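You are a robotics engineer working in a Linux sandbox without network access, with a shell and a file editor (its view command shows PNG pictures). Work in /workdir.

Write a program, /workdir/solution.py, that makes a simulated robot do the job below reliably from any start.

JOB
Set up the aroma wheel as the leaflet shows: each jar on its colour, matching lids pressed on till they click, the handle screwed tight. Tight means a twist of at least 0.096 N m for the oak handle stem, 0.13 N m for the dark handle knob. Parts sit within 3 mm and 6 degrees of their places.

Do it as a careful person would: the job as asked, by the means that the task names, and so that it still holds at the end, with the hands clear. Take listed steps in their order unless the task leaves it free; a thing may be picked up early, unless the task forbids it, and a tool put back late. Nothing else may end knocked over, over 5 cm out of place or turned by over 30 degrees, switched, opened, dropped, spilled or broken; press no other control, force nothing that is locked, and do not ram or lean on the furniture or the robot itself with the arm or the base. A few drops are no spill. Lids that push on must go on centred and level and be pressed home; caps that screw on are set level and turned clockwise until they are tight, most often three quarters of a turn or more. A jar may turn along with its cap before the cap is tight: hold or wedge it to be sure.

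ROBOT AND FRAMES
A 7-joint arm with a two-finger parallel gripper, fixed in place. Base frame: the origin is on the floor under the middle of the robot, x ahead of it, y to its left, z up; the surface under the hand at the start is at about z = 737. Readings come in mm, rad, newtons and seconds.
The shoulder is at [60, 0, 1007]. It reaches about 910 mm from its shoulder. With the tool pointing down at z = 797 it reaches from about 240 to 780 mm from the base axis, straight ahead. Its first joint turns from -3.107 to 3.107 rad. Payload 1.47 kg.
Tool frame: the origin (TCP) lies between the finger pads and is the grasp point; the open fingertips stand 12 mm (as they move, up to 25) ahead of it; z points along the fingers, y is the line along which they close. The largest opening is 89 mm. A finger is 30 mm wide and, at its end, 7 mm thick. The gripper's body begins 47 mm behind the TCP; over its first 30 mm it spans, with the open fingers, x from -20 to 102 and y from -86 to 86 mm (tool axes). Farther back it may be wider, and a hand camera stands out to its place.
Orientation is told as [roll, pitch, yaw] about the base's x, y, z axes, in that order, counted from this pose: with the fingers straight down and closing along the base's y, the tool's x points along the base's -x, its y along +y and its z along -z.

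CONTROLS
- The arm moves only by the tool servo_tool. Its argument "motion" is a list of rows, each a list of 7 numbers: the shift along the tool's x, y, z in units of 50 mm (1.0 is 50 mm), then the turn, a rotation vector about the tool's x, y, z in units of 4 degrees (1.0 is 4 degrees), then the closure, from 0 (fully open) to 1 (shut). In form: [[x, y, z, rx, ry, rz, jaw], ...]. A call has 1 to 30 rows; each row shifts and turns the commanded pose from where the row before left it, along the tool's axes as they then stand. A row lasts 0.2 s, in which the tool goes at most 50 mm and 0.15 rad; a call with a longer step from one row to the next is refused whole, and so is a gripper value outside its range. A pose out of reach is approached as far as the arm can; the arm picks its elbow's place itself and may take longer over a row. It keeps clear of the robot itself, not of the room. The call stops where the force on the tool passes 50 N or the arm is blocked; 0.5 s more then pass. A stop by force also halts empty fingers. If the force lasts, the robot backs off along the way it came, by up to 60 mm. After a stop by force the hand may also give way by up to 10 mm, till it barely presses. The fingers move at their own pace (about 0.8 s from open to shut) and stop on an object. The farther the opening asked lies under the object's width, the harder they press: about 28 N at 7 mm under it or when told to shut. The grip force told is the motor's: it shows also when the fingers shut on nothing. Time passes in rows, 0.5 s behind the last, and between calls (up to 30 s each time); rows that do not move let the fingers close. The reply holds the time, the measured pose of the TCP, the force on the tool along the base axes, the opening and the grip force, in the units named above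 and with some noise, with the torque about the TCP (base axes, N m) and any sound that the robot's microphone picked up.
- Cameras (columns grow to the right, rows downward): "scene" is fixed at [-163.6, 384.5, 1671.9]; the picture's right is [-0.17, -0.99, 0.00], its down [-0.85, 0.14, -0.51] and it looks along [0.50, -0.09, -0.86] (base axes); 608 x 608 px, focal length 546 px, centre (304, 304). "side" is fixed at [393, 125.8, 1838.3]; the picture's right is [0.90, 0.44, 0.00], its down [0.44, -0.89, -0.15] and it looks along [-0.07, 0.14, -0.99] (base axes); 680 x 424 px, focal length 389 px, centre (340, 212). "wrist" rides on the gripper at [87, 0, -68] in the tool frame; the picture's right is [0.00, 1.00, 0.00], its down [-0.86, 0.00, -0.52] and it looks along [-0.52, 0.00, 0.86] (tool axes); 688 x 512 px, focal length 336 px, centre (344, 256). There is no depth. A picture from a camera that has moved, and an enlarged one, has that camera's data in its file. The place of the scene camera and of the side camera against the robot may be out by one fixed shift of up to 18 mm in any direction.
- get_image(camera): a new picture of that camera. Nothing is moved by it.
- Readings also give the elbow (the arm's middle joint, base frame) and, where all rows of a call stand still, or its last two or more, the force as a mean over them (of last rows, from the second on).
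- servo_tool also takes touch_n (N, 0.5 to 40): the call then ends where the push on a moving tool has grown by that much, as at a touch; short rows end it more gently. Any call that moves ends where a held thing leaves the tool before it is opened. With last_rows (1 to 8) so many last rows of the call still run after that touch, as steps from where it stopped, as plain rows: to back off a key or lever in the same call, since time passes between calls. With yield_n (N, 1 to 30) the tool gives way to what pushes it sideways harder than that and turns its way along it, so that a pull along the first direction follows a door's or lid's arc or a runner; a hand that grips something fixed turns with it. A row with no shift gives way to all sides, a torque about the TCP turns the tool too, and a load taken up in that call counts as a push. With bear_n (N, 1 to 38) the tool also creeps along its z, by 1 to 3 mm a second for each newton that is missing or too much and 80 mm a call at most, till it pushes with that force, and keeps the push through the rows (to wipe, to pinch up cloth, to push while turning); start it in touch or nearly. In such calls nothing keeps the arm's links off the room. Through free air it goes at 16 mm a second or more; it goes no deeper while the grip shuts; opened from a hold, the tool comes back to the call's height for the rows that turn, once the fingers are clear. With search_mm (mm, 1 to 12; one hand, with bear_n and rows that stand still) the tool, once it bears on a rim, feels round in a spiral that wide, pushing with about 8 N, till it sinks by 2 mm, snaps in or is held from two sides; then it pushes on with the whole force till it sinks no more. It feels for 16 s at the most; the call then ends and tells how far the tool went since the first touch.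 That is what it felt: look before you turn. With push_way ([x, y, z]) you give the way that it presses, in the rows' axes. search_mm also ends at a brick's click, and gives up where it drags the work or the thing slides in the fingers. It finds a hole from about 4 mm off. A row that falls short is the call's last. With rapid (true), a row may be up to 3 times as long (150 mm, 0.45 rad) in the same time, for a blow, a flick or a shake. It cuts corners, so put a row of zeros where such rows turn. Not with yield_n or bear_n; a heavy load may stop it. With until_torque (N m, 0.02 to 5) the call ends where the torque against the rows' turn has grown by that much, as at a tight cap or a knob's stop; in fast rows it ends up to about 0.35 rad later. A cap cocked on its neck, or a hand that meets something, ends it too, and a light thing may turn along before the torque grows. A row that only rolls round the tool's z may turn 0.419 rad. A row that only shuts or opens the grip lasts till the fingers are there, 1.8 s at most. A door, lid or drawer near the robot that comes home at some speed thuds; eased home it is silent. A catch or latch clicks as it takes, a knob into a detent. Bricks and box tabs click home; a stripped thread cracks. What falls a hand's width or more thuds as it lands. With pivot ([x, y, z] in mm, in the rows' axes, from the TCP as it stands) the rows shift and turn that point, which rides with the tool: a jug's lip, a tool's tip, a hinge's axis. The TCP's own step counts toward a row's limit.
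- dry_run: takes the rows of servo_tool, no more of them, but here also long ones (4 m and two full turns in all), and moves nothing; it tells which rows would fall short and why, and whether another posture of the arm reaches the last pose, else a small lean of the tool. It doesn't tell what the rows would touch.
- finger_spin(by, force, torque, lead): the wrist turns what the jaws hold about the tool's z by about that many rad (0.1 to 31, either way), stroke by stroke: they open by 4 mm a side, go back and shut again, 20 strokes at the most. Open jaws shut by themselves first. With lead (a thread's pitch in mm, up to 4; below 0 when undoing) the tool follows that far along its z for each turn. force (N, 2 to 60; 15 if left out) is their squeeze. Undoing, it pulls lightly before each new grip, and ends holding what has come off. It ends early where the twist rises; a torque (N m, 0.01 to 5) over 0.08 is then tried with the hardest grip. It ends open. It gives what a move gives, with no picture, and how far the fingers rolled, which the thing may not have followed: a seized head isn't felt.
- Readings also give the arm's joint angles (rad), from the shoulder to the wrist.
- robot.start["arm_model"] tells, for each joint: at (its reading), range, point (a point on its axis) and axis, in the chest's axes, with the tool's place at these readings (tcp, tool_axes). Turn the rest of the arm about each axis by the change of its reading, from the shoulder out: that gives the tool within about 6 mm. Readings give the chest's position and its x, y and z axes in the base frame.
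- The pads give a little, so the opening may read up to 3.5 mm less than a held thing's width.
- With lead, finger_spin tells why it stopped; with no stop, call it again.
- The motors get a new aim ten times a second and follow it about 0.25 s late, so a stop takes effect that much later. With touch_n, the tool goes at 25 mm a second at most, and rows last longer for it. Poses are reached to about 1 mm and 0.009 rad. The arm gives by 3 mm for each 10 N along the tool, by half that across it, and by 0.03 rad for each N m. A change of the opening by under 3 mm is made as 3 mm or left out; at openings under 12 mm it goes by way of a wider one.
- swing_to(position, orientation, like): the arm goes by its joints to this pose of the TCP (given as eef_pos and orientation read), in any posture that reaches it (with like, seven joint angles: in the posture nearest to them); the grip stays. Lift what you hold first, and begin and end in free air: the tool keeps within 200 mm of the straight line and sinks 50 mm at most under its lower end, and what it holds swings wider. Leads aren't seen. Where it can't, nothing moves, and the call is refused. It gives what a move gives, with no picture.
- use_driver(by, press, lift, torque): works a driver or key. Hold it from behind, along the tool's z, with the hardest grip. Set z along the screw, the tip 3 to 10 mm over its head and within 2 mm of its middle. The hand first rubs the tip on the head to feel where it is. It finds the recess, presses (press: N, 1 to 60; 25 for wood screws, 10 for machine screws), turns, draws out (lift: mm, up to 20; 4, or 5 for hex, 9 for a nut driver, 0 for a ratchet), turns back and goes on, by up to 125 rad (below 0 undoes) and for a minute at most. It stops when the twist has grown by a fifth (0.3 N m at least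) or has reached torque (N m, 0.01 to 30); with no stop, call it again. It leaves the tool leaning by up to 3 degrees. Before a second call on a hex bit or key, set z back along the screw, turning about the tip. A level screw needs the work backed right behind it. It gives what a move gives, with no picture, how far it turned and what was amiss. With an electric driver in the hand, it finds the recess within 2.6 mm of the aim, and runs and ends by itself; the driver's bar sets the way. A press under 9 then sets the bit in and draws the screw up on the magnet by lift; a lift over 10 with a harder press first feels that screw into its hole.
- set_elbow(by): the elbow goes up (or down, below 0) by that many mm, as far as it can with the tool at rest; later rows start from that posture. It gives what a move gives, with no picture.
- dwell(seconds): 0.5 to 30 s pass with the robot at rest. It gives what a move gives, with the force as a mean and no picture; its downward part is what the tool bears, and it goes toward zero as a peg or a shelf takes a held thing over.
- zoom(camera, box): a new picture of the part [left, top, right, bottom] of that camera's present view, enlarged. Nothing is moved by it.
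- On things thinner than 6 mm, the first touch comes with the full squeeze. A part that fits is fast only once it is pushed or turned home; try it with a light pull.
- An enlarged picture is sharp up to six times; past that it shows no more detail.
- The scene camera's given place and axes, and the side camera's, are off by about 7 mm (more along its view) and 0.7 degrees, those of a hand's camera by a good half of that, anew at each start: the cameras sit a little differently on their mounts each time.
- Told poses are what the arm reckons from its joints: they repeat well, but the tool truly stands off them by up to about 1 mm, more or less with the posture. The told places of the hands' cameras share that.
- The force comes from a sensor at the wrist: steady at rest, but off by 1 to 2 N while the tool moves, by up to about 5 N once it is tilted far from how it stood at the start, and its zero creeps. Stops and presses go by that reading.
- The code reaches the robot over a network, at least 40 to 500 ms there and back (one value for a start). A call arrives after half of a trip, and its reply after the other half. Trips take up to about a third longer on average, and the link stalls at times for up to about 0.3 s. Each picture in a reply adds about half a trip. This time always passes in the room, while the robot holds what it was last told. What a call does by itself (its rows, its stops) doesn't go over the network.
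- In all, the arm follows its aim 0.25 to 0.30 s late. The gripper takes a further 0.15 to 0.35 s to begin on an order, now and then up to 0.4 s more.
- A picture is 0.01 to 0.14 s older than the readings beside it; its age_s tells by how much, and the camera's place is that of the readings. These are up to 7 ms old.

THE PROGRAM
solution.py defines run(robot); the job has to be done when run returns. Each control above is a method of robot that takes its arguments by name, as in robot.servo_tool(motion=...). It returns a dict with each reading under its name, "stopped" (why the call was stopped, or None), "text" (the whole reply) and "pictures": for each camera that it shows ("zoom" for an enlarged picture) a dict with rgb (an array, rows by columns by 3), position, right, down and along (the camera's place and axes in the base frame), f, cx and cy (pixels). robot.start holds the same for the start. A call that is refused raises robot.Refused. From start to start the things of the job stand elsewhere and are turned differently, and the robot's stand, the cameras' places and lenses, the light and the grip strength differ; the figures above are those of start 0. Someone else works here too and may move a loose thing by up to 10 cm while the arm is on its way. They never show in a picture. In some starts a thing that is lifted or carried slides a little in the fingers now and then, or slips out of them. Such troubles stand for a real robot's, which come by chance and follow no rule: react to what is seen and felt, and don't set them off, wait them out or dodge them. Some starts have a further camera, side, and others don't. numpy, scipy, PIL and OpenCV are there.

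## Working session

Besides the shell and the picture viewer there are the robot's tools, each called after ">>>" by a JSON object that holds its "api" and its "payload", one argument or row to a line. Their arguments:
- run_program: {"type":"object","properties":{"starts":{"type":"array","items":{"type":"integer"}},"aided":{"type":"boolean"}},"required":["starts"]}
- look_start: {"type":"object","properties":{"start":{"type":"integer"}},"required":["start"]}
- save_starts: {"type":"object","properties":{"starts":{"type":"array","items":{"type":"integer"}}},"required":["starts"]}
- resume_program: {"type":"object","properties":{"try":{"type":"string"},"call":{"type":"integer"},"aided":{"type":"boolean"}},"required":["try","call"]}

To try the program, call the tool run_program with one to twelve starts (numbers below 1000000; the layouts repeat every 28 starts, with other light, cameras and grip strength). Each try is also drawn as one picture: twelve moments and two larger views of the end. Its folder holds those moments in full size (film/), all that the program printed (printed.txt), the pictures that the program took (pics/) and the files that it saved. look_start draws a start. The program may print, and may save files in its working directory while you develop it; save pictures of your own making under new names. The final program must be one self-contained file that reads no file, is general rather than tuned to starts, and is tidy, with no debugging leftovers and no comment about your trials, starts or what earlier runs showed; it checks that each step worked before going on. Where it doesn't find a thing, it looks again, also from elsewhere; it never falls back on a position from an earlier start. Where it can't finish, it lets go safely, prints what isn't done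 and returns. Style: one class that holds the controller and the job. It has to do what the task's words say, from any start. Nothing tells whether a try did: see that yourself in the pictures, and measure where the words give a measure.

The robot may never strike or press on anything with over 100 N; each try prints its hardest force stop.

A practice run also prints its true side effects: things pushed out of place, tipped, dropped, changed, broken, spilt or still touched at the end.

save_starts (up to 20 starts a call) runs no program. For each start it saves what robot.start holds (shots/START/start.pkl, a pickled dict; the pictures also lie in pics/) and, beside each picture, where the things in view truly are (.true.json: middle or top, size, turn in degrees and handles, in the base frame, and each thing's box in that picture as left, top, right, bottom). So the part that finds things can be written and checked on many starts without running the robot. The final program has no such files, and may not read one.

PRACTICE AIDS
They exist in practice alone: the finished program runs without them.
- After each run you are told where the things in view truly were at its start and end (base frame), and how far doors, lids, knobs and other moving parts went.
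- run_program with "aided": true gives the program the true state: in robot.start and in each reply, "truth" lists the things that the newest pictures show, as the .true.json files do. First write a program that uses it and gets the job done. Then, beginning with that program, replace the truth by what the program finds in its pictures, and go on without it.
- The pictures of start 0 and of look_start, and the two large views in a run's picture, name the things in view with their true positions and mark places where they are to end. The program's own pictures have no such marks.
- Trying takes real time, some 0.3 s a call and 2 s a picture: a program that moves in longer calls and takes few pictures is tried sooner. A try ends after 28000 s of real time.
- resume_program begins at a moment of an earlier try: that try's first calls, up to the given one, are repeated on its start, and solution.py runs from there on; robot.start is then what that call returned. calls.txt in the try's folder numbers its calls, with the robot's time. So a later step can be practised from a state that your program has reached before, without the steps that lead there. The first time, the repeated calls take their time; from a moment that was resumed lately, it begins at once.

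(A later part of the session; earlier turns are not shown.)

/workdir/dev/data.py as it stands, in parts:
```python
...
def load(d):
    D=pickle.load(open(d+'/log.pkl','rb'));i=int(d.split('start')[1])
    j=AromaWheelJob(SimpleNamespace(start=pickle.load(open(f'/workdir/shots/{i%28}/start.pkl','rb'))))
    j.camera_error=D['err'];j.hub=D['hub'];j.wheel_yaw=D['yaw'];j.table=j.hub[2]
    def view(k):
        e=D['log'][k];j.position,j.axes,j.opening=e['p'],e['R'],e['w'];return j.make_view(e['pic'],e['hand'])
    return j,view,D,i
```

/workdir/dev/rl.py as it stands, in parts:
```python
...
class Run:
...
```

```bash
cd /workdir; ls runs/ | tail -20; ls runs/012_start0; awk '$1>=410 && $1<=475 {p=1} $1>475 && $1!="#" {p=0} p' runs/012_start0/trace.txt | cut -c1-260
```

```text
006_start22
006_start9
007_start2
008_start2
009_start17
009_start19
009_start2
009_start9
010_start2
011_start2
012_start0
012_start1
012_start12
012_start17
012_start3
012_start4
012_start6
012_start7
012_start8
012_start9
calls.txt
film
film.png
log.pkl
pics
printed.txt
solution.py
trace.txt
410 persist>fit>press  motio=3 1109.0 [497.7,338.5,839.9] [-3.1,-2.1,15.7] [-0.07,0.18,0.02] 13.9 0.3 [0.1,-0.1,0.8,1.1] 
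411 persist>fit>press  motio=3 1110.5 [497.2,338.2,838.9] [-3.7,-2.8,21.6] [-0.14,0.27,0.0] 14.3 1.1 [0.1,-0.1,0.8,1.1] heard: snap
  # pressed True [ 0.79  0.62 -0.46] [-3.6 -2.9 21.5]
412 press>move>go_through  motio=3 1112.2 [496.3,338.1,850.9] [0.0,-0.5,0.4] [0.06,0.05,0.03] 13.9 0.0 [0.1,-0.1,0.9,1.1] 
413 inspect>move>go_through  motio=2 1113.5 [496.4,338.0,859.0] [0.1,0.0,-0.2] [-0.01,0.06,0.02] 13.9 0.0 [0.1,-0.1,0.9,1.1] 
414 inspect>travel>go_through  motio=5 1116.1 [496.5,338.1,859.1] [0.3,0.1,0.2] [-0.02,0.09,0.01] 70.0 0.0 [0.1,-0.1,0.9,1.1] 
415 fit>inspect>shoot get_image  
  # wheel True [430.14 365.8  737.39] 134.7 (187, 206)
  # inspect blue lid 0.5 0.57
416 reach_for>travel>go_through  motio=13 1121.2 [766.2,286.3,832.7] [0.0,-0.1,0.6] [-0.01,0.08,0.03] 52.0 0.1 [0.2,-0.2,0.7,0.1] 
417 pick>reach_for>shoot get_image  
  # find purple lid True 1.00 0.70 [763.74 284.35 737.39] 
418 reach_for>move>go_through  motio=2 1123.2 [766.0,285.4,824.5] [-0.4,-0.2,0.4] [0.02,0.0,0.03] 52.0 0.0 [0.2,-0.2,0.7,0.1] 
419 pick>reach_for>feel  motio=12 touch=6 1126.7 [766.4,284.7,768.3] [-0.6,-0.3,0.3] [0.03,-0.02,0.03] 52.0 0.1 [0.2,-0.2,0.6,0.1] 
420 take_upright>pick>grip  motio=1 1128.5 [766.2,284.7,768.1] [0.1,-0.3,0.6] [0.0,0.04,0.04] 34.0 25.6 [0.2,-0.2,0.6,0.1] 
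421 take_upright>pick>shoot get_image  
422 pick>view_of_held>magnify zoom  
  # gripped purple lid [-0.11 -0.05 -0.04] 0.60
423 set_down>travel>go_through  motio=9 1132.7 [693.5,186.8,821.9] [-0.1,-0.3,0.5] [0.01,0.05,0.04] 24.1 0.1 [0.1,-0.2,0.4,0.1] stopped in row 9: the held thing left the tool; the commanded pose is now the measured one
  # PRINT Trying again: stopped in row 9: the held thing left the tool; the commanded pose is now the measured one
424 rise>move>go_through  motio=4 1134.5 [693.4,186.6,861.9] [-0.1,-0.4,0.3] [0.04,0.05,0.04] 24.1 0.0 [0.2,-0.2,0.5,0.1] 
425 look_at>travel>go_through  motio=11 1137.7 [673.4,53.5,1075.6] [-0.2,-0.3,0.1] [0.03,0.03,0.05] 13.9 0.1 [0.1,-0.0,0.7,0.0] 
426 look_over>look_at>shoot get_image  
427 look_at>travel>go_through  motio=11 1141.6 [604.1,287.6,1075.5] [-0.5,-0.5,0.3] [0.05,0.0,0.04] 13.9 0.0 [0.3,-0.1,0.7,0.0] 
428 look_over>look_at>shoot get_image  
  # find purple lid True 1.00 0.81 [664.4  185.35 737.39] 
429 reach_for>travel>go_through  motio=11 1147.1 [665.9,185.0,829.0] [-0.1,-0.3,0.2] [0.02,0.03,0.03] 52.0 0.1 [0.2,-0.1,1.0,0.1] 
430 pick>reach_for>shoot get_image  
  # find purple lid True 1.00 0.73 [664.4  184.97 737.39] 
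431 reach_for>move>go_through  motio=2 1150.1 [663.6,184.4,818.3] [-0.1,-0.5,0.2] [0.05,0.01,0.02] 52.0 0.1 [0.2,-0.1,1.0,0.1] 
432 pick>reach_for>feel  motio=11 touch=6 1153.4 [663.5,185.1,763.6] [-0.2,-0.3,0.1] [0.04,0.01,0.03] 52.0 0.1 [0.2,-0.2,0.9,0.1] 
433 take_upright>pick>grip  motio=1 1155.1 [663.3,184.8,763.4] [-0.1,-0.4,0.3] [0.05,0.03,0.03] 24.1 0.1 [0.2,-0.2,0.9,0.1] 
434 take_upright>pick>grip  motio=1 1156.7 [663.3,184.7,763.4] [0.1,-0.3,0.0] [0.04,0.06,0.03] 47.9 0.1 [0.2,-0.2,0.9,0.1] 
  # PRINT Trying again: the fingers missed the purple lid
435 rise>move>go_through  motio=3 1158.3 [663.3,185.2,803.1] [0.2,-0.4,0.1] [0.05,0.08,0.03] 47.9 0.2 [0.2,-0.1,0.9,0.1] 
436 look_at>travel>go_through  motio=12 1161.7 [662.9,59.3,1074.5] [0.0,-0.2,-0.1] [0.03,0.03,0.05] 13.9 0.1 [0.1,-0.0,0.7,0.0] 
437 look_over>look_at>shoot get_image  
438 look_at>travel>go_through  motio=11 1165.5 [593.7,289.7,1074.5] [0.0,-0.4,0.0] [0.04,0.03,0.05] 13.9 0.1 [0.3,-0.0,0.7,0.0] 
439 look_over>look_at>shoot get_image  
  # find purple lid True 1.00 0.78 [582.55 222.2  737.39] 
440 reach_for>travel>go_through  motio=11 1170.5 [583.4,222.6,828.0] [0.6,-0.4,0.3] [0.06,0.11,0.02] 52.0 0.0 [0.3,-0.2,0.9,0.1] 
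441 pick>reach_for>shoot get_image  
  # find purple lid True 1.00 0.72 [581.92 221.82 737.39] 
442 reach_for>move>go_through  motio=2 1172.5 [582.0,221.4,819.2] [-0.1,-0.3,0.3] [0.03,0.03,0.03] 52.0 0.0 [0.3,-0.2,0.8,0.1] 
443 pick>reach_for>feel  motio=12 touch=6 1176.0 [582.2,221.7,764.1] [0.3,0.1,0.3] [-0.03,0.09,0.02] 52.0 0.2 [0.2,-0.2,0.7,0.1] 
444 take_upright>pick>grip  motio=1 1177.6 [582.2,221.2,764.0] [0.5,-0.3,0.9] [0.02,0.1,0.03] 33.7 24.6 [0.2,-0.2,0.7,0.1] 
445 take_upright>pick>shoot get_image  
446 pick>view_of_held>magnify zoom  
  # gripped purple lid [ 0.28 -0.02 -0.  ] 0.76
447 bring>travel>go_through  motio=19 1183.7 [456.6,299.2,859.5] [0.7,-0.1,0.2] [0.01,0.14,0.02] 33.7 24.5 [0.1,-0.0,0.8,1.9] 
448 fit>bring>shoot get_image  
449 track_held>view_of_held>magnify zoom  
  # held lid [ 0.04  0.01 -3.75] 0.2 0.68
  # wheel True [430.11 365.84 737.39] 134.7 (130, 134)
450 insert>move>go_through  motio=2 1186.5 [457.3,299.5,840.1] [0.3,-0.5,0.0] [0.07,0.08,0.03] 33.7 24.3 [0.1,-0.0,0.8,1.8] 
451 insert>move>go_through  motio=2 1187.9 [457.3,299.4,833.3] [0.0,-0.6,0.5] [0.08,0.04,0.02] 33.7 24.4 [0.1,-0.0,0.8,1.8] 
452 fit>insert>feel  motio=14 touch=8 1190.2 [457.8,299.9,829.4] [0.2,-0.5,0.4] [0.09,0.05,0.02] 33.7 24.3 [0.1,-0.0,0.8,1.9] stopped in row 7: touch
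  # rest purple lid [0.5  0.54 6.65]
453 persist>fit>insert  motio=3 bear_=10 searc=4 1207.8 [457.7,300.4,829.2] [-0.3,-1.0,8.2] [0.07,0.06,0.02] 33.7 23.9 [0.1,-0.0,0.7,1.9] the tool went since the first touch: [-0.3, 0.4, -0.2]
454 persist>fit>insert  motio=1 1209.2 [457.0,299.1,829.6] [0.1,-0.5,0.2] [0.07,0.05,0.03] 33.7 24.4 [0.1,-0.0,0.7,1.9] 
  # searched [-0.21 -0.32  6.85]
  # PRINT Trying again: the purple lid did not go into its place
455 rise>move>go_through  motio=4 1211.0 [457.5,299.3,870.6] [0.0,-0.1,-0.2] [0.01,0.04,0.02] 33.7 24.7 [0.1,-0.0,0.9,1.8] 
456 set_down>travel>go_through  motio=18 1215.7 [469.6,165.9,810.8] [-0.1,-0.5,0.1] [0.07,0.03,0.0] 33.7 24.4 [0.1,-0.0,0.6,0.0] 
457 recover>set_down>shoot get_image  
458 track_held>view_of_held>magnify zoom  
  # held lid [ 0.1  -0.    0.37] 0.7 0.73
459 set_down>move>go_through  motio=3 1218.6 [470.0,165.4,780.7] [0.1,0.0,0.2] [-0.02,0.05,0.01] 33.7 24.2 [0.1,-0.1,0.6,0.1] 
460 recover>set_down>feel  motio=21 touch=4 1222.0 [470.5,165.2,761.9] [-0.1,-0.9,0.9] [0.11,0.04,0.02] 33.7 24.1 [0.1,-0.1,0.5,0.1] stopped in row 12: touch
  # set down 1.3
461 set_down>release>grip  motio=1 1223.7 [469.6,165.7,762.0] [-0.2,0.2,0.4] [-0.04,0.0,0.02] 53.7 0.1 [0.1,-0.1,0.5,0.1] 
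462 reach_for>travel>go_through  motio=7 1226.1 [470.1,165.1,828.0] [-0.2,-0.2,-0.1] [0.03,0.01,0.01] 53.7 0.1 [0.2,-0.0,0.7,0.0] 
463 pick>reach_for>shoot get_image  
  # find purple lid True 1.00 0.73 [470.49 165.71 737.39] 
464 reach_for>move>go_through  motio=2 1228.3 [470.5,165.3,819.4] [0.1,-0.4,0.1] [0.04,0.06,0.02] 53.7 0.1 [0.2,-0.0,0.7,0.0] 
465 pick>reach_for>feel  motio=12 touch=6 1231.7 [470.6,165.1,763.9] [0.1,-0.3,0.0] [0.04,0.05,0.02] 53.7 0.1 [0.1,-0.1,0.5,0.1] 
466 take_upright>pick>grip  motio=1 1233.4 [470.6,165.3,764.1] [0.0,-0.7,0.3] [0.09,0.03,0.02] 33.7 24.8 [0.1,-0.1,0.5,0.1] 
467 take_upright>pick>shoot get_image  
468 pick>view_of_held>magnify zoom  
  # gripped purple lid [-0.7  -0.28 -0.  ] 0.78
469 bring>travel>go_through  motio=19 1239.5 [457.6,298.4,859.0] [-0.4,-0.4,0.1] [0.06,-0.02,0.02] 33.7 25.3 [0.1,-0.0,0.8,1.9] 
470 fit>bring>shoot get_image  
471 track_held>view_of_held>magnify zoom  
  # held lid [-0.1  -0.    0.37] -0.5 0.64
  # wheel True [429.92 365.9  737.39] 134.7 (135, 143)
472 insert>move>go_through  motio=2 1242.3 [457.1,299.0,844.0] [0.2,-0.7,-0.2] [0.08,0.06,0.01] 33.7 25.4 [0.1,-0.1,0.8,1.9] 
473 insert>move>go_through  motio=2 1243.7 [456.9,298.4,837.4] [0.1,-0.4,0.3] [0.05,0.06,0.03] 33.7 25.4 [0.1,-0.1,0.8,1.9] 
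474 fit>insert>feel  motio=14 touch=8 1245.9 [457.1,298.7,833.1] [0.0,-0.5,0.4] [0.08,0.04,0.01] 33.7 25.2 [0.1,-0.1,0.8,1.9] stopped in row 7: touch
  # rest purple lid [0.06 0.01 6.12]
475 persist>fit>insert  motio=3 bear_=10 searc=4 1263.5 [456.7,298.7,832.8] [-0.3,1.1,7.6] [0.16,0.13,-0.02] 33.7 25.2 [0.1,-0.1,0.8,1.9] the tool went since the first touch: [-0.4, -0.2, -0.3]
```

```bash
cd /workdir; python3 dev/rl.py 012_start0 3 520 417 430 441 446 448 449; python3 - <<'E'
import sys; sys.path[:0]=['/workdir/dev']
from rl import *
R=Run('012_start0')
for n in (417,426,428,430,437,439,441,445,448):
    t=R.e[n]['truth']
    for x in t or []:
        if 'purple' in str(x.get('name')) and 'lid' in str(x.get('name')): print(n,{k:v for k,v in x.items() if k not in('box','boxes')})
E
```

```text
417 {'name': 'purple jar lid', 'centre': [764.0, 284.0, 745.0], 'size': [34.0, 34.0, 16.0], 'yaw': 114.0, 'tilt': 0, 'foot_top_z': [737.0, 753.0]}
426 {'name': 'purple jar lid', 'centre': [665.0, 185.0, 745.0], 'size': [34.0, 34.0, 16.0], 'yaw': 76.0, 'tilt': 180, 'foot_top_z': [737.0, 753.0]}
428 {'name': 'purple jar lid', 'centre': [665.0, 185.0, 745.0], 'size': [34.0, 34.0, 16.0], 'yaw': 76.0, 'tilt': 180, 'foot_top_z': [737.0, 753.0]}
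430 {'name': 'purple jar lid', 'centre': [665.0, 185.0, 745.0], 'size': [34.0, 34.0, 16.0], 'yaw': 76.0, 'tilt': 180, 'foot_top_z': [737.0, 753.0]}
437 {'name': 'purple jar lid', 'centre': [583.0, 222.0, 745.0], 'size': [34.0, 34.0, 16.0], 'yaw': 75.0, 'tilt': 180, 'foot_top_z': [737.0, 753.0]}
439 {'name': 'purple jar lid', 'centre': [583.0, 222.0, 745.0], 'size': [34.0, 34.0, 16.0], 'yaw': 75.0, 'tilt': 180, 'foot_top_z': [737.0, 753.0]}
441 {'name': 'purple jar lid', 'centre': [583.0, 222.0, 745.0], 'size': [34.0, 34.0, 16.0], 'yaw': 75.0, 'tilt': 180, 'foot_top_z': [737.0, 753.0]}
445 {'name': 'purple jar lid', 'centre': [583.0, 221.0, 745.0], 'size': [34.0, 34.0, 16.0], 'yaw': 76.0, 'tilt': 180, 'foot_top_z': [737.0, 753.0]}
448 {'name': 'purple jar lid', 'centre': [457.0, 299.0, 844.0], 'size': [34.0, 34.0, 16.0], 'yaw': -14.0, 'tilt': 179, 'foot_top_z': [836.0, 853.0]}
```

View /tmp/m.png

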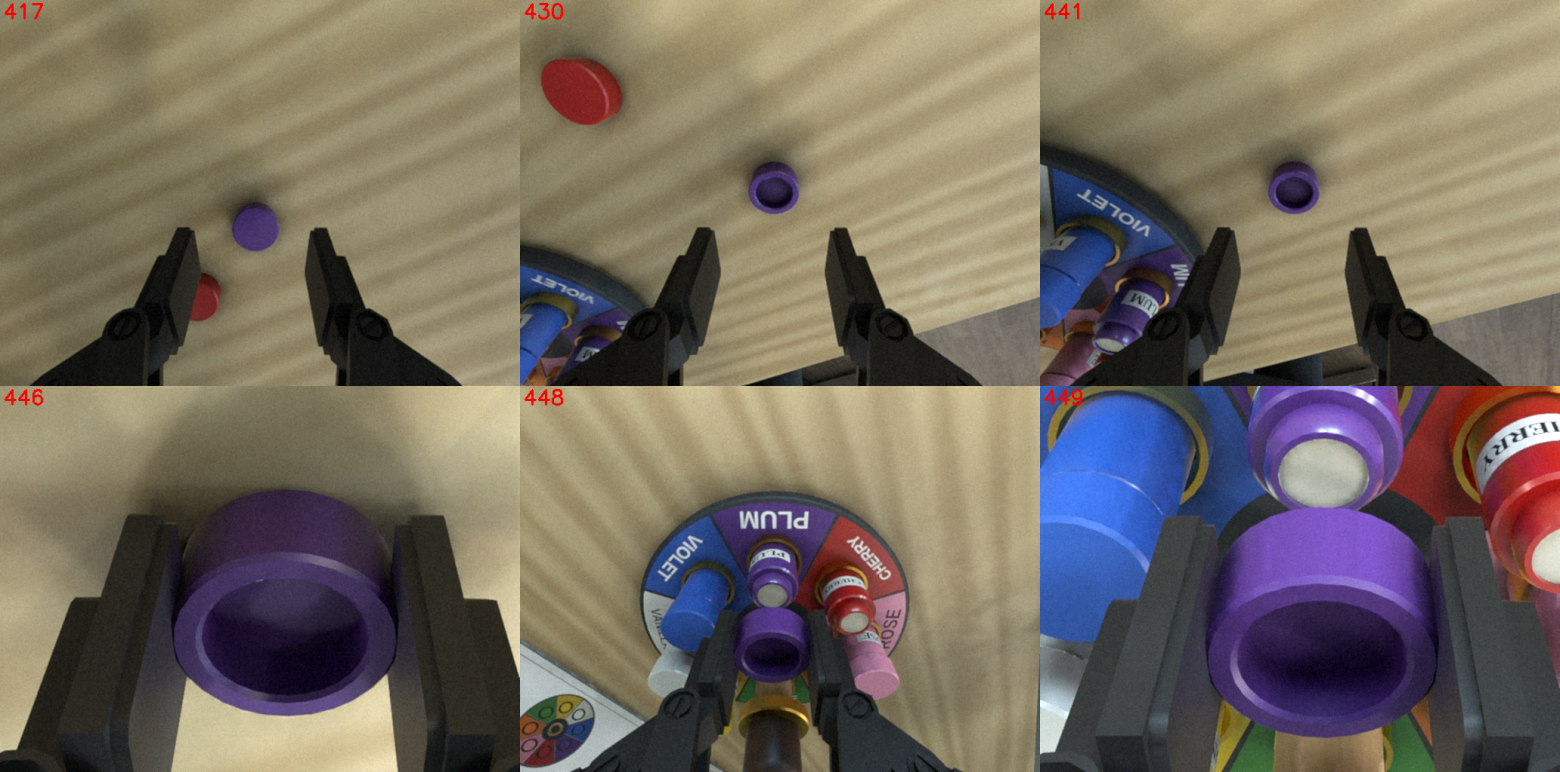

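```bash
cd /workdir; cat > dev/tr.sh <<'E'
#!/bin/bash
# tr.sh run from to
awk -v a=$2 -v b=$3 '$1+0>=a && $1!="#" {p=1} $1+0>b && $1!="#" {p=0} p' /workdir/runs/$1/trace.txt | grep -v 'get_image\|zoom' | sed 's/>go_through//; s/motio=/m/; s/; the commanded pose is now the measured one//' | cut -c1-${4:-230}
E
chmod +x dev/tr.sh; dev/tr.sh 012_start1 476 530; echo; dev/tr.sh 012_start7 28 48
```

```text
476 reach_for>move  m2 1020.6 [548.3,400.6,825.7] [-0.8,-0.2,0.0] [0.01,-0.09,-0.02] 51.5 0.0 [0.4,-0.3,1.0,0.2] 
477 pick>reach_for>feel  m12 touch=6 1023.7 [548.3,400.4,770.5] [-0.7,-0.2,0.3] [0.02,-0.09,-0.02] 51.5 0.1 [0.4,-0.4,0.9,0.2] 
478 take_upright>pick>grip  m1 1025.2 [548.4,400.2,770.7] [-0.7,-0.3,0.5] [0.02,-0.08,-0.01] 33.5 24.3 [0.4,-0.4,0.9,0.2] 
  # gripped white lid [ 0.22 -0.47  0.  ] 0.71
481 bring>travel  m29 1032.2 [264.9,350.2,865.9] [-0.8,-0.4,0.0] [0.04,-0.1,-0.01] 33.5 24.2 [1.0,0.1,0.8,-2.4] 
  # held lid [ 0.72 -0.   -1.27] 3.3 0.38
  # PRINT Trying again: the white lid has shifted in the fingers
484 rise>move  m4 1034.2 [265.1,350.8,906.5] [-0.8,-0.3,0.2] [0.03,-0.1,-0.01] 33.5 24.0 [0.9,0.2,0.9,-2.5] 
485 set_down>travel  m22 1039.3 [155.5,465.2,820.5] [-0.8,-0.4,0.1] [0.05,-0.08,-0.02] 33.5 23.9 [0.9,-0.4,0.7,0.3] 
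  # held lid [ 0.1  -0.   -0.38] 0.5 0.58
488 set_down>move  m3 1041.0 [156.2,465.5,790.8] [-0.7,-0.2,0.4] [0.03,-0.08,-0.01] 33.5 24.6 [0.8,-0.5,0.7,0.3] 
489 recover>set_down>feel  m21 touch=4 1044.3 [156.7,466.1,770.9] [-0.5,-0.2,0.4] [0.03,-0.08,-0.01] 33.5 23.8 [0.7,-0.5,0.7,0.4] stopped in row 13: touch
  # set down 0.6
490 set_down>release>grip  m1 1045.8 [156.7,466.0,770.8] [-0.6,-0.2,0.0] [0.02,-0.08,0.0] 54.5 0.1 [0.7,-0.5,0.7,0.4] 
491 reach_for>travel  m7 1047.9 [156.0,466.0,833.8] [-0.7,-0.4,0.1] [0.03,-0.09,-0.01] 51.2 0.1 [0.9,-0.4,0.8,0.2] 
492 pick>reach_for>raise_elbow set_elbow by=150 1049.1 [155.6,465.8,833.5] [-0.6,-0.2,0.2] [0.02,-0.06,-0.01] 51.2 0.0 [0.7,-0.2,0.7,0.2] out of reach, approached as far as the arm can: row 1
  # find white lid True 1.00 0.75 [156.45 466.09 743.42] 
494 reach_for>move  m2 1050.4 [156.6,465.9,825.5] [-0.6,-0.4,0.3] [0.04,-0.08,-0.01] 51.2 0.0 [0.7,-0.3,0.7,0.2] 
495 pick>reach_for>feel  m12 touch=6 1053.6 [156.6,466.1,770.1] [-0.7,-0.5,0.2] [0.05,-0.08,-0.02] 51.2 0.1 [0.6,-0.4,0.6,0.3] 
496 take_upright>pick>grip  m1 1055.0 [156.7,466.0,770.2] [-0.6,-0.2,0.6] [0.03,-0.08,-0.02] 33.5 22.0 [0.6,-0.4,0.6,0.3] 
  # gripped white lid [ 0.34 -0.2  -0.  ] 0.71
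499 bring>travel  m23 1060.8 [265.1,350.5,865.7] [-0.6,-0.4,0.2] [0.04,-0.07,-0.02] 33.5 22.5 [0.7,0.1,0.8,-2.4] 
  # held lid [ 0.29  0.   -1.13] 1.4 0.65
  # wheel True [335.61 366.11 743.42] 305.1 (131, 138)
502 insert>move  m2 1062.3 [265.0,350.1,849.3] [-0.7,-0.5,0.1] [0.07,-0.08,-0.01] 33.5 22.5 [0.7,0.0,0.7,-2.3] 
503 insert>move  m2 1063.4 [264.9,350.5,842.4] [-0.7,-0.2,0.0] [0.02,-0.09,-0.01] 33.5 22.4 [0.7,-0.0,0.7,-2.3] 
504 fit>insert>feel  m14 touch=8 1065.6 [265.2,350.5,832.8] [-1.0,-1.1,1.1] [0.05,-0.01,0.0] 33.5 22.0 [0.7,-0.0,0.6,-2.3] stopped in row 8: touch
  # rest white lid [-0.18 -0.14  1.22]
505 fit>release>grip  m1 1066.9 [265.2,350.5,832.8] [-0.4,-0.4,0.1] [0.06,-0.03,-0.01] 43.5 0.1 [0.7,-0.0,0.6,-2.3] 
506 press>move  m3 1068.1 [266.0,350.2,857.1] [-0.9,-0.4,-0.1] [0.04,-0.12,-0.01] 43.5 0.0 [0.7,0.1,0.7,-2.4] 
507 fit>press>grip  m1 1069.6 [266.0,350.3,857.0] [-0.7,-0.3,0.0] [0.04,-0.09,-0.01] 14.5 0.1 [0.7,0.1,0.7,-2.4] 
508 fit>press>feel  m11 touch=5 1071.8 [266.6,350.8,846.2] [-0.6,-0.3,0.8] [0.02,-0.07,-0.01] 14.5 0.1 [0.7,0.0,0.7,-2.3] stopped in row 8: touch
  # touch [1.26 0.36 0.81]
509 persist>fit>press  m3 1073.0 [266.4,351.2,845.9] [-1.4,-3.1,10.8] [-0.1,-0.03,-0.01] 14.5 0.4 [0.7,0.0,0.7,-2.3] 
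510 persist>fit>press  m3 1074.3 [266.8,351.3,845.6] [-4.3,-4.6,21.5] [-0.18,0.11,-0.02] 14.8 1.5 [0.7,0.0,0.7,-2.3] 
511 persist>fit>press  m3 1076.3 [266.8,350.3,844.4] [-4.2,-6.7,30.4] [-0.37,0.08,-0.01] 14.8 3.0 [0.7,0.0,0.7,-2.3] heard: snap
  # pressed True [ 1.46 -0.14 -0.99] [-3.5 -6.4 30.4]
512 press>move  m3 1077.4 [266.0,350.5,857.2] [-0.5,-0.2,0.2] [0.03,-0.06,-0.02] 13.5 0.1 [0.7,0.1,0.7,-2.4] stopped in row 3: the held thing left the tool
  # PRINT Trying again: stopped in row 3: the held thing left the tool
513 rise>move  m4 1078.8 [266.0,350.6,897.4] [-0.7,-0.5,0.0] [0.07,-0.09,-0.01] 13.5 0.0 [0.7,0.1,0.9,-2.4] 
514 reach_for>travel  m30 1086.3 [266.1,350.7,868.8] [-0.6,-0.4,0.1] [0.05,-0.08,-0.01] 52.5 0.1 [1.0,0.2,0.8,0.7] 
515 reach_for>travel  m5 1088.1 [266.0,350.0,832.3] [-0.6,-0.3,0.0] [0.04,-0.08,-0.02] 52.5 0.2 [1.1,-0.0,0.7,1.2] 
516 pick>reach_for>raise_elbow set_elbow by=150 1089.1 [266.1,350.0,832.5] [-0.9,-0.3,0.1] [0.04,-0.11,-0.02] 52.5 0.0 [1.1,-0.0,0.7,1.2] out of reach, approached as far as the arm can: row 1
  # find white lid False 0.47 0.26 [265.16 350.29 807.14] 
518 look_at>travel  m15 1093.0 [314.9,285.8,1081.4] [-0.5,0.2,1.1] [-0.08,0.01,-0.05] 13.5 0.0 [0.4,0.4,0.9,-0.3] 
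520 look_at>travel  m10 1096.0 [184.1,361.8,1081.0] [-0.8,0.3,1.5] [-0.14,-0.03,-0.08] 13.5 0.1 [0.5,0.5,1.0,-0.4] 
  # find white lid False 0.78 0.26 None 
522 look_at>travel  m16 1100.3 [-143.7,550.3,1081.2] [-1.5,0.2,1.2] [-0.11,-0.18,-0.1] 13.5 0.1 [1.1,-0.0,0.7,0.0] 
524 look_at>travel  m10 1103.2 [86.3,585.6,1080.4] [-1.1,0.3,1.5] [-0.15,-0.09,-0.08] 13.5 0.0 [0.9,0.0,0.7,-0.0] 
526 look_at>travel  m10 1106.1 [312.0,528.6,1080.3] [-0.7,0.4,1.5] [-0.14,-0.02,-0.07] 13.5 0.0 [0.6,0.0,0.7,-0.0] 
528 look_at>travel  m10 1109.0 [497.6,388.3,1081.0] [-0.4,0.3,1.4] [-0.1,0.04,-0.06] 13.5 0.1 [0.4,-0.0,0.7,0.0] 
530 look_at>travel  m10 1111.8 [614.8,187.8,1080.7] [-0.1,0.1,0.8] [-0.02,0.06,-0.04] 13.5 0.1 [0.2,0.0,0.7,-0.0] 

28 pick>reach_for>raise_elbow set_elbow by=150 82.3 [511.2,374.1,834.1] [0.0,0.0,-0.1] [0.0,0.0,0.0] 38.9 0.0 [-1.8,-0.9,1.6,1.0] out of reach, approached as far as the arm can: row 1
  # find oak stem True 0.74 0.75 [457.59 363.2  750.31] [0.99 0.16 0.  ]
30 reach_for>move  m2 84.3 [510.1,371.4,825.5] [-0.2,-0.1,0.0] [0.01,-0.02,0.0] 38.4 0.1 [-1.8,-0.9,1.6,1.0] 
31 pick>reach_for>feel  m12 touch=6 87.6 [510.8,371.6,767.9] [0.0,-0.1,0.0] [0.02,0.01,0.0] 38.4 0.1 [-1.9,-1.0,1.5,1.0] 
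32 take_upright>pick>grip  m1 89.2 [510.9,371.6,767.8] [-0.2,-0.2,-0.1] [0.02,0.0,0.0] 24.8 25.3 [-1.9,-1.0,1.5,1.0] 
  # gripped oak stem [ 0.12  0.02 -0.03] 0.74
35 set_down>travel  m24 95.8 [467.1,367.9,841.5] [2.9,-0.8,0.7] [-0.13,0.12,0.4] 24.8 25.2 [-1.8,-0.9,0.4,-1.1] 
  # held stem [2.83 0.   5.7 ] 7.2 0.36
38 set_down>move  m3 98.2 [465.4,369.2,812.3] [3.1,-0.7,0.6] [-0.13,0.11,0.44] 24.8 25.6 [-1.9,-0.8,0.3,-1.2] the forearm leant on something, up to 12 N
39 take_upright>set_down>feel  m21 touch=4 101.0 [463.6,362.3,823.3] [3.0,-0.6,0.4] [-0.09,0.12,0.42] 24.8 25.0 [-1.9,-0.8,0.3,-1.2] the forearm leant on something, up to 53 N | hardest press of base, trunk or arm so far: 53 N | s
  # PRINT Trying again: stopped in row 7: the arm was blocked (forearm on something outside)
40 rise>move  m4 102.6 [463.6,362.6,863.2] [2.9,-0.5,0.5] [-0.12,0.11,0.4] 24.8 25.0 [-1.8,-0.8,0.3,-1.2] hardest press of base, trunk or arm so far: 53 N | stops so far: 1
41 set_down>travel  m30 108.4 [459.6,398.7,868.0] [-1.2,0.9,-1.1] [-0.14,-0.19,-0.01] 24.8 24.9 [-1.6,-1.5,1.8,1.6] out of reach, approached as far as the arm can: row 24 (row 24: joint 1 at its end (1 is at the shoulder); short b
42 set_down>travel  m8 109.4 [459.8,398.2,868.8] [-0.7,1.1,-1.1] [-0.17,-0.13,-0.02] 24.8 25.6 [-1.6,-1.6,1.8,1.7] out of reach, approached as far as the arm can: row 1 (row 1: joint 1 at its end (1 is at the shoulder); short by 2
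43 travel>move  m12 110.5 [460.1,398.0,868.6] [-1.1,1.0,-1.1] [-0.15,-0.16,-0.03] 24.8 25.0 [-1.5,-1.6,1.8,1.7] out of reach, approached as far as the arm can: row 1 (row 1: joint 1 at its end (1 is at the shoulder); short by 4.0 
  # PRINT Trying again: the arm did not get to where it was sent
44 rise>move  m4 112.1 [459.8,397.7,909.0] [-0.8,0.9,-0.9] [-0.14,-0.13,-0.01] 24.8 25.1 [-1.5,-1.5,1.8,1.6] hardest press of base, trunk or arm so far: 53 N | stops so far: 1
45 set_down>travel  m17 113.6 [460.0,397.6,908.9] [-0.8,1.0,-1.1] [-0.16,-0.13,-0.03] 24.8 25.0 [-1.5,-1.5,1.8,1.6] out of reach, approached as far as the arm can: row 3 (row 3: joint 1 at its end (1 is at the shoulder); short by 
46 travel>move  m12 114.6 [460.0,397.6,908.9] [-0.9,1.1,-1.0] [-0.17,-0.15,-0.03] 24.8 25.3 [-1.5,-1.5,1.8,1.6] out of reach, approached as far as the arm can: row 1 (row 1: joint 1 at its end (1 is at the shoulder); short by 6.0 
  # PRINT Trying again: the arm did not get to where it was sent
47 rise>move  m4 116.3 [460.9,396.2,949.1] [-0.9,0.9,-0.9] [-0.14,-0.15,-0.02] 24.8 25.2 [-1.6,-1.3,1.7,1.6] hardest press of base, trunk or arm so far: 53 N | stops so far: 1
48 set_down>travel  m17 117.8 [460.9,396.2,948.9] [-0.9,1.0,-1.0] [-0.16,-0.15,-0.03] 24.8 25.5 [-1.6,-1.3,1.7,1.6] out of reach, approached as far as the arm can: row 3 (row 3: joint 1 at its end (1 is at the shoulder); short by 
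```

```bash
cd /workdir; dev/tr.sh 012_start4 1 52; grep -h "PRINT\|held knob" runs/012_start4/trace.txt | cut -c1-150 | head -30
```

```text
1 look_at>travel  m15 4.3 [478.2,308.1,985.4] [-0.1,-0.1,0.1] [-0.01,0.0,0.0] 88.7 0.0 [-0.8,0.5,1.2,-1.8] 
3 look_at>travel  m7 7.0 [460.3,310.1,888.1] [0.3,-0.1,0.3] [0.01,0.05,0.0] 88.7 0.1 [-0.8,0.3,0.9,-1.7] 
5 look_at>travel  m13 10.8 [476.4,262.2,891.9] [0.2,-0.1,0.2] [-0.01,0.04,0.02] 88.7 0.0 [-0.9,0.6,0.6,-1.4] 
7 look_at>travel  m12 14.3 [508.6,301.0,888.6] [0.0,0.2,-0.1] [-0.03,0.0,0.0] 88.7 0.1 [-1.0,0.5,1.1,-0.3] 
9 look_at>travel  m18 19.1 [498.5,252.1,888.3] [0.0,0.1,0.1] [-0.02,0.01,0.0] 88.7 0.0 [-1.4,0.7,1.1,1.0] 
11 look_at>travel  m16 23.4 [632.0,-121.4,1075.6] [0.0,-0.1,0.1] [0.01,0.02,0.01] 13.6 0.0 [-1.6,0.3,0.7,-0.2] 
13 look_at>travel  m10 26.5 [635.1,111.2,1074.9] [0.2,0.0,0.4] [-0.01,0.06,0.0] 13.6 0.1 [-1.6,0.4,0.8,-0.2] 
15 look_at>travel  m10 29.6 [545.7,325.7,1074.9] [-0.1,-0.2,0.1] [0.03,0.01,0.01] 13.6 0.1 [-1.6,0.4,0.8,-0.3] 
17 look_at>travel  m10 32.8 [380.0,489.8,1075.1] [0.2,-0.1,0.2] [0.0,0.05,0.01] 13.6 0.0 [-1.6,0.4,0.8,-0.3] 
19 look_at>travel  m10 35.9 [164.3,575.3,1075.5] [0.2,0.0,0.3] [-0.02,0.03,0.01] 13.6 0.0 [-1.6,0.5,0.8,-0.3] 
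21 look_at>travel  m10 37.9 [178.6,543.0,1075.8] [0.1,-0.2,0.3] [0.0,0.02,0.0] 13.6 0.1 [-1.9,0.6,0.8,-0.4] out of reach, approached as far as the arm can: row 4 (row 4: the arm would meet the robot's body; short by 32.0 mm and 0.
22 travel>move  m10 38.9 [178.3,543.3,1075.8] [0.0,0.1,0.4] [-0.04,0.02,0.0] 13.6 0.1 [-1.9,0.6,0.8,-0.4] out of reach, approached as far as the arm can: row 1 (row 1: the arm would meet the robot's body; short by 18.0 mm and 0.01
  # PRINT Trying again: the arm did not get to where it was sent
23 rise>move  m4 39.8 [178.4,542.4,1084.0] [0.1,0.1,0.2] [-0.04,0.03,-0.01] 13.6 0.1 [-1.9,0.6,0.9,-0.4] out of reach, approached as far as the arm can: row 1 (row 1: the arm would meet the robot's body; short by 5.0 mm and 0.0 ra
24 look_at>travel  m16 45.5 [478.4,309.0,986.4] [0.3,-0.3,0.3] [0.02,0.05,0.01] 88.7 0.1 [-1.2,0.6,1.3,-1.9] 
26 look_at>travel  m7 48.4 [463.4,310.6,888.9] [0.0,0.1,0.2] [-0.01,0.01,0.0] 88.7 0.0 [-1.1,0.5,1.0,-1.9] 
28 look_at>travel  m13 52.1 [479.8,262.4,891.8] [0.2,-0.1,0.1] [0.01,0.03,0.01] 88.7 0.1 [-1.3,0.8,0.8,-1.5] 
30 look_at>travel  m12 55.6 [512.0,301.8,888.8] [0.3,-0.2,0.3] [0.02,0.06,0.0] 88.7 0.0 [-1.3,0.8,1.2,-0.5] 
32 look_at>travel  m18 60.4 [501.8,252.5,888.6] [0.1,-0.1,0.0] [0.01,0.04,0.0] 88.7 0.1 [-1.5,1.0,1.3,0.9] 
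34 look_at>travel  m16 64.7 [632.4,-123.2,1074.9] [0.2,0.0,0.2] [0.01,0.04,-0.02] 13.9 0.1 [-1.7,0.8,0.9,-0.5] 
36 look_at>travel  m10 67.8 [635.5,110.1,1075.3] [0.0,-0.2,0.2] [0.03,0.04,0.01] 13.9 0.0 [-1.7,0.8,0.9,-0.5] 
38 look_at>travel  m10 71.0 [547.3,325.1,1075.0] [0.1,0.0,0.1] [0.01,0.03,0.0] 13.9 0.1 [-1.7,0.9,1.0,-0.5] 
40 look_at>travel  m10 74.1 [382.3,489.4,1074.7] [0.1,-0.2,0.1] [0.02,0.03,0.01] 13.9 0.0 [-1.7,0.8,0.9,-0.5] 
42 look_at>travel  m10 77.2 [166.6,575.4,1074.8] [0.1,-0.1,0.2] [0.0,0.02,0.0] 13.9 0.1 [-1.7,0.6,0.8,-0.4] 
44 look_at>travel  m10 81.4 [215.3,384.9,1074.7] [0.2,-0.1,0.2] [-0.01,0.06,0.02] 13.9 0.1 [-0.6,-0.7,1.0,0.5] 
46 look_at>travel  m12 85.0 [405.4,230.3,1075.2] [-0.1,0.1,0.1] [-0.02,0.03,-0.01] 13.9 0.1 [-0.7,-0.9,1.1,0.6] 
48 look_at>travel  m12 88.5 [475.3,-5.0,1074.8] [0.0,0.0,0.3] [0.0,0.03,0.0] 13.9 0.0 [-0.8,-1.0,1.2,0.7] 
  # shares [0.83 0.65 0.94 0.91 0.44 0.61 0.66 0.7  0.75 0.5  0.65 0.67]
  # calib False [478.69 287.85 746.26] 310.7 [-0.03 -2.08 -1.31] [ 8.98  0.38 -4.78]
  # PRINT Trying again: the pictures of the wheel do not agree
50 rise>move  m4 92.8 [475.6,-4.5,1115.4] [0.1,-0.2,0.2] [0.02,0.05,0.01] 13.9 0.1 [-0.8,-0.9,1.3,0.7] 
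51 look_at>travel  m26 100.5 [477.8,308.5,984.3] [0.1,-0.1,0.2] [0.0,0.01,-0.01] 88.7 0.0 [-1.4,-0.8,1.4,-0.9] 
  # PRINT Trying again: the arm did not get to where it was sent
  # PRINT Trying again: the pictures of the wheel do not agree
  # held knob [-3.05 -0.01 -1.24] -14.3 0.61
  # PRINT Trying again: the dark knob has shifted in the fingers
  # held knob [-0.37 -0.   -0.23] -2.1 0.61
  # held knob [-3.66  0.   -1.51] -15.8 0.58
  # PRINT Trying again: the dark knob has shifted in the fingers
  # held knob [-0.85 -0.    0.78] -2.9 0.58
  # held knob [-1.26 -0.   -0.55] -5.3 0.54
  # PRINT Trying again: the dark knob has shifted in the fingers
  # held knob [ 0.39  0.   -0.1 ] 1.7 0.50
  # held knob [-2.    0.   -0.65] -8.6 0.59
  # PRINT Trying again: the dark knob has shifted in the fingers
  # held knob [-1.05  0.   -0.46] -5.0 0.66
  # held knob [-1.08 -0.    0.08] -4.5 0.57
  # PRINT Trying again: the dark knob has shifted in the fingers
  # held knob [-2.72 -0.   -0.25] -11.5 0.48
  # held knob [-2.11 -0.   -0.78] -8.6 0.60
  # PRINT Trying again: the dark knob has shifted in the fingers
  # PRINT Not done: ['dark knob', 'pink jar', 'orange jar', 'green jar', 'yellow jar', 'white jar', 'blue jar', 'purple jar', 'red jar', 'pink lid', '
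  # PRINT real s 517
```

```bash
cd /workdir; python3 - <<'E'
import pickle,glob,numpy as np
np.set_printoptions(suppress=True,precision=2,linewidth=200)
for d in sorted(glob.glob('shots/*'),key=lambda s:int(s.split('/')[-1])):
    s=pickle.load(open(d+'/start.pkl','rb'))
    print(d,np.array(s['joint angles']),s['elbow'],s['eef_pos'],s['chest position'])
m=s['arm_model'];print(m)
E
head -c 1500 runs/012_start7/calls.txt; echo; dev/tr.sh 012_start7 1 28 130
```

```text
shots/0 [ 0.9  -0.16 -0.37  1.99 -0.06  1.31 -2.6 ] [75.1, -11.9, 1303.8] [442.7, 205.2, 1043.0] [-0.1, 0.1, 1006.9]
shots/1 [ 0.6   0.02  0.06  1.86 -0.    1.26 -2.48] [107.1, 36.0, 1299.0] [444.3, 296.3, 1020.5] [-0.0, 0.1, 1007.0]
shots/2 [ 1.45  0.1   0.01  1.61  0.    1.44 -1.68] [69.0, 80.9, 1293.2] [115.7, 503.5, 1075.6] [-0.0, -0.0, 1006.9]
shots/3 [ 0.86 -0.37  0.    2.28  0.    1.24 -2.28] [22.1, -44.0, 1299.0] [299.0, 278.3, 1013.2] [0.1, -0.1, 1007.0]
shots/4 [ 1.23 -0.66 -0.64  2.24 -0.38  1.46 -2.4 ] [40.9, -148.0, 1265.0] [373.8, 117.1, 1050.8] [0.1, 0.1, 1006.9]
shots/5 [ 1.54  0.08  0.    1.69  0.    1.36 -1.59] [62.0, 76.9, 1295.1] [72.7, 503.9, 1053.5] [0.3, -0.2, 1007.1]
shots/6 [ 0.76 -0.23 -0.1   2.02 -0.02  1.34 -2.48] [53.0, -13.9, 1304.0] [391.2, 247.6, 1054.8] [-0.1, 0.1, 1006.9]
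shots/7 [ 1.42 -0.69 -1.02  1.92 -0.58  1.62 -2.66] [80.1, -170.0, 1250.0] [466.2, -14.2, 1086.2] [-0.1, -0.0, 1007.0]
shots/8 [ 0.98  0.04  0.01  1.78  0.    1.32 -2.16] [96.1, 53.9, 1297.9] [331.9, 409.1, 1040.5] [0.0, 0.0, 1006.9]
shots/9 [ 1.05 -0.26  0.    1.97  0.    1.43 -2.09] [48.0, -20.0, 1304.2] [259.7, 350.1, 1084.7] [0.1, 0.1, 1007.0]
shots/10 [ 1.4  -0.87 -0.85  2.19 -0.61  1.61 -2.4 ] [64.1, -206.0, 1222.1] [401.4, 41.7, 1051.9] [-0.1, 0.0, 1007.2]
shots/11 [ 1.13 -0.63 -0.59  2.13 -0.34  1.56 -2.5 ] [27.9, -137.0, 1268.9] [380.8, 91.6, 1091.5] [-0.1, -0.0, 1007.0]
shots/12 [ 0.71 -0.12 -0.01  2.16  0.    1.11 -2.43] [72.0, 10.1, 1303.9] [388.6, 281.4, 973.0] [-0.0, -0.1, 1006.9]
shots/13 [ 1.22 -0.04  0.01  1.87  0.    1.31 -1.91] [73.0, 38.1, 1302.0] [216.3, 440.1, 1042.7] [-0.1, -0.1, 1006.9]
shots/14 [ 1.42 -0.77 -1.    2.1  -0.63  1.54 -2.53] [77.0, -189.1, 1236.0] [447.8, 13.4, 1039.8] [-0.1, 0.1, 1007.1]
shots/15 [ 1.15 -0.15  0.01  2.14  0.    1.16 -1.99] [62.1, 6.1, 1304.9] [233.4, 389.8, 990.8] [0.1, 0.1, 1007.1]
shots/16 [-1.77 -0.88  1.16  2.17  0.79  1.47  2.23] [148.0, 199.9, 1209.1] [452.4, -98.1, 981.5] [-0.1, -0.0, 1007.0]
shots/17 [ 0.95 -0.02  0.04  2.    0.    1.17 -2.16] [84.9, 38.0, 1301.0] [318.6, 388.8, 992.4] [-0.1, -0.0, 1007.1]
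shots/18 [ 1.45 -0.28  0.01  2.24  0.    1.18 -1.69] [56.1, -31.0, 1303.0] [105.8, 389.1, 997.9] [-0.1, -0.1, 1007.0]
shots/19 [ 0.69  0.03  0.04  1.77 -0.    1.34 -2.42] [105.0, 40.1, 1298.1] [425.5, 322.5, 1048.4] [0.1, 0.0, 1007.1]
shots/20 [ 0.84  0.04  0.01  1.7   0.    1.4  -2.29] [102.9, 49.0, 1297.1] [384.6, 370.5, 1069.0] [0.1, -0.1, 1007.1]
shots/21 [ 1.46 -0.19  0.01  1.89  0.    1.44 -1.67] [59.0, -4.0, 1305.1] [103.6, 419.4, 1090.6] [-0.2, -0.2, 1007.1]
shots/22 [ 1.64 -0.73 -1.07  2.08 -0.63  1.48 -2.38] [118.0, -171.9, 1242.8] [454.5, 87.6, 1028.8] [-0.1, 0.0, 1006.9]
shots/23 [ 1.61 -0.73 -1.12  2.17 -0.66  1.39 -2.39] [114.9, -177.1, 1239.7] [456.5, 77.8, 992.1] [0.2, -0.1, 1007.1]
shots/24 [ 0.45 -0.04  0.    2.02  0.    1.17 -2.69] [96.0, 17.1, 1301.9] [474.6, 201.3, 991.2] [-0.1, 0.1, 1007.0]
shots/25 [-0.81 -0.08 -0.03  2.04 -0.    1.18  2.3 ] [79.0, -23.0, 1302.9] [360.1, -337.5, 996.7] [0.1, -0.1, 1006.8]
shots/26 [ 1.31 -0.89 -0.98  2.15 -0.7   1.59 -2.6 ] [48.8, -213.9, 1214.0] [432.4, -42.0, 1033.8] [-0.1, 0.0, 1006.9]
shots/27 [ 0.84 -0.23 -0.21  2.02 -0.05  1.35 -2.49] [55.9, -19.8, 1304.0] [398.8, 234.7, 1059.0] [0.1, 0.0, 1007.0]
{'at': [0.83811, -0.233, -0.20595, 2.01655, -0.04835, 1.35385, -2.49442], 'range': [[-3.05433, 3.05433], [-2.02458, 2.05949], [-3.05433, 3.05433], [-0.05236, 3.15905], [-3.05433, 3.05433], [-1.65806, 3.10669], [-3.05433, 3.05433]], 'point': [[60.0, 0.0, 0.0], [60.0, 0.0, 0.0], [14.7, -50.3, 285.1], [56.2, -20.3, 296.9], [338.4, 188.6, 298.7], [338.4, 188.6, 298.7], [399.0, 234.5, 201.7]], 'axis': [[0.0, 0.0, 1.0], [-0.7434, 0.6689, 0.0], [-0.1544, -0.1716, 0.973], [-0.5945, 0.8027, 0.0472], [0.7786, 0.5894, -0.2156], [-0.6036, 0.7973, 0.0], [-0.0003, -0.0002, -1.0]], 'slides': [False, False, False, False, False, False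, False], 'tcp': [398.9, 234.5, 51.9], 'tool_axes': [[-1.0, -0.0008, 0.0003], [-0.0008, 1.0, -0.0002], [-0.0003, -0.0002, -1.0]]}
1 4.9 s servo_tool
2 5.2 s get_image
3 7.8 s servo_tool
4 8.2 s get_image
5 11.7 s servo_tool
6 11.9 s get_image
7 15.2 s servo_tool
8 15.4 s get_image
9 20.0 s servo_tool
10 20.2 s get_image
11 24.4 s servo_tool
12 24.7 s get_image
13 27.6 s servo_tool
14 27.8 s get_image
15 30.8 s servo_tool
16 31.0 s get_image
17 34.0 s servo_tool
18 34.2 s get_image
19 37.1 s servo_tool
20 37.4 s get_image
21 40.4 s servo_tool
22 40.6 s get_image
23 44.0 s servo_tool
24 44.3 s get_image
25 47.6 s servo_tool
26 47.9 s get_image
27 81.2 s servo_tool
28 82.3 s set_elbow
29 82.5 s get_image
30 84.3 s servo_tool
31 87.6 s servo_tool
32 89.2 s servo_tool
33 89.5 s get_image
34 89.9 s zoom
35 95.8 s servo_tool
36 96.0 s get_image
37 96.4 s zoom
38 98.2 s servo_tool
39 101.0 s servo_tool
40 102.6 s servo_tool
41 108.4 s servo_tool
42 109.4 s servo_tool
43 110.5 s servo_tool
44 112.1 s servo_tool
45 113.6 s servo_tool
46 114.6 s servo_tool
47 116.3 s servo_tool
48 117.8 s servo_tool
49 119.2 s servo_tool
50 120.5 s servo_tool
51 122.1 s servo_tool
52 123.1 s servo_tool
53 124.3 s servo_tool
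54 125.8 s servo_tool
55 126.8 s servo_tool
56 130.2 s servo_tool
57 130.4 s get_image

1 look_at>travel  m18 4.9 [520.0,107.1,985.1] [1.2,-0.2,0.3] [0.04,0.18,0.06] 88.8 0.0 [-1.5,0.0,1.1,-1.5] 
3 look_at>travel  m7 7.8 [523.8,123.3,888.4] [0.0,-0.2,0.1] [0.02,0.02,-0.01] 88.8 0.0 [-1.9,-0.4,0.9,-1.2] 
5 look_at>travel  m13 11.7 [520.0,73.1,891.4] [1.1,0.0,0.3] [-0.03,0.16,0.04] 88.8 0.2 [-1.4,0.2,0.5,-1.1] 
7 look_at>travel  m12 15.2 [565.7,95.9,888.5] [-0.2,0.0,0.0] [0.0,-0.02,-0.01] 88.8 0.1 [-2.2,-0.4,1.0,0.3] 
9 look_at>travel  m18 20.0 [536.7,55.8,888.7] [0.1,0.2,0.1] [-0.02,0.01,-0.01] 88.8 0.2 [-2.4,-0.1,0.9,1.6] 
11 look_at>travel  m16 24.4 [539.6,-335.8,1074.3] [-1.0,1.0,-0.6] [-0.16,-0.17,-0.02] 13.7 0.0 [-2.5,0.0,0.7,-0.0] 
13 look_at>travel  m10 27.6 [633.4,-122.8,1074.5] [-0.5,1.0,-0.7] [-0.13,-0.12,-0.07] 13.7 0.1 [-2.1,-0.0,0.7,0.0] 
15 look_at>travel  m10 30.8 [635.8,110.1,1074.6] [-0.1,0.7,-0.2] [-0.09,-0.02,-0.06] 13.7 0.1 [-1.8,-0.0,0.7,0.0] 
17 look_at>travel  m10 34.0 [547.5,325.6,1075.3] [0.8,0.2,0.1] [-0.03,0.11,0.01] 13.7 0.1 [-1.6,-0.2,0.7,0.1] 
19 look_at>travel  m10 37.1 [382.7,488.6,1074.6] [1.6,-0.4,0.2] [0.04,0.22,0.1] 13.7 0.0 [-1.5,-0.1,0.7,0.1] 
21 look_at>travel  m10 40.4 [353.0,294.8,1074.9] [1.0,0.2,0.1] [-0.04,0.14,0.05] 13.7 0.1 [-0.7,-0.7,1.0,0.5] 
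23 look_at>travel  m12 44.0 [468.0,77.7,1074.5] [0.2,0.8,-0.2] [-0.1,0.02,-0.06] 13.7 0.0 [-0.8,-0.9,1.1,0.7] 
25 look_at>travel  m12 47.6 [441.0,-165.8,1074.9] [-0.8,1.1,-0.5] [-0.16,-0.14,-0.05] 13.7 0.1 [-0.8,-1.0,1.3,0.8] 
  # shares [0.98 0.95 0.91 0.99 0.92 0.95 0.95 0.95 0.59 0.96 0.95 0.83]
  # calib True [524.42  86.   738.01] 275.6 [-4.5   4.6  -2.23] [-0.71 -5.32 -3.38]
  # find red jar False 0.81 0.52 None 
  # find oak stem True 0.71 0.83 [458.11 364.83 750.31] [0.99 0.15 0.  ]
  # find red jar True 0.81 0.52 [390.92 254.25 738.01] 
27 reach_for>travel  m22 81.2 [511.3,374.2,833.9] [-0.1,-0.1,0.1] [0.01,-0.02,0.0] 38.9 0.1 [-1.8,-0.9,1.6,1.0] 
28 pick>reach_for>raise_elbow set_elbow by=150 82.3 [511.2,374.1,834.1] [0.0,0.0,-0.1] [0.0,0.0,0.0] 38.9 0.0 [-1.8,-0.9,1.6,1.0] 
```

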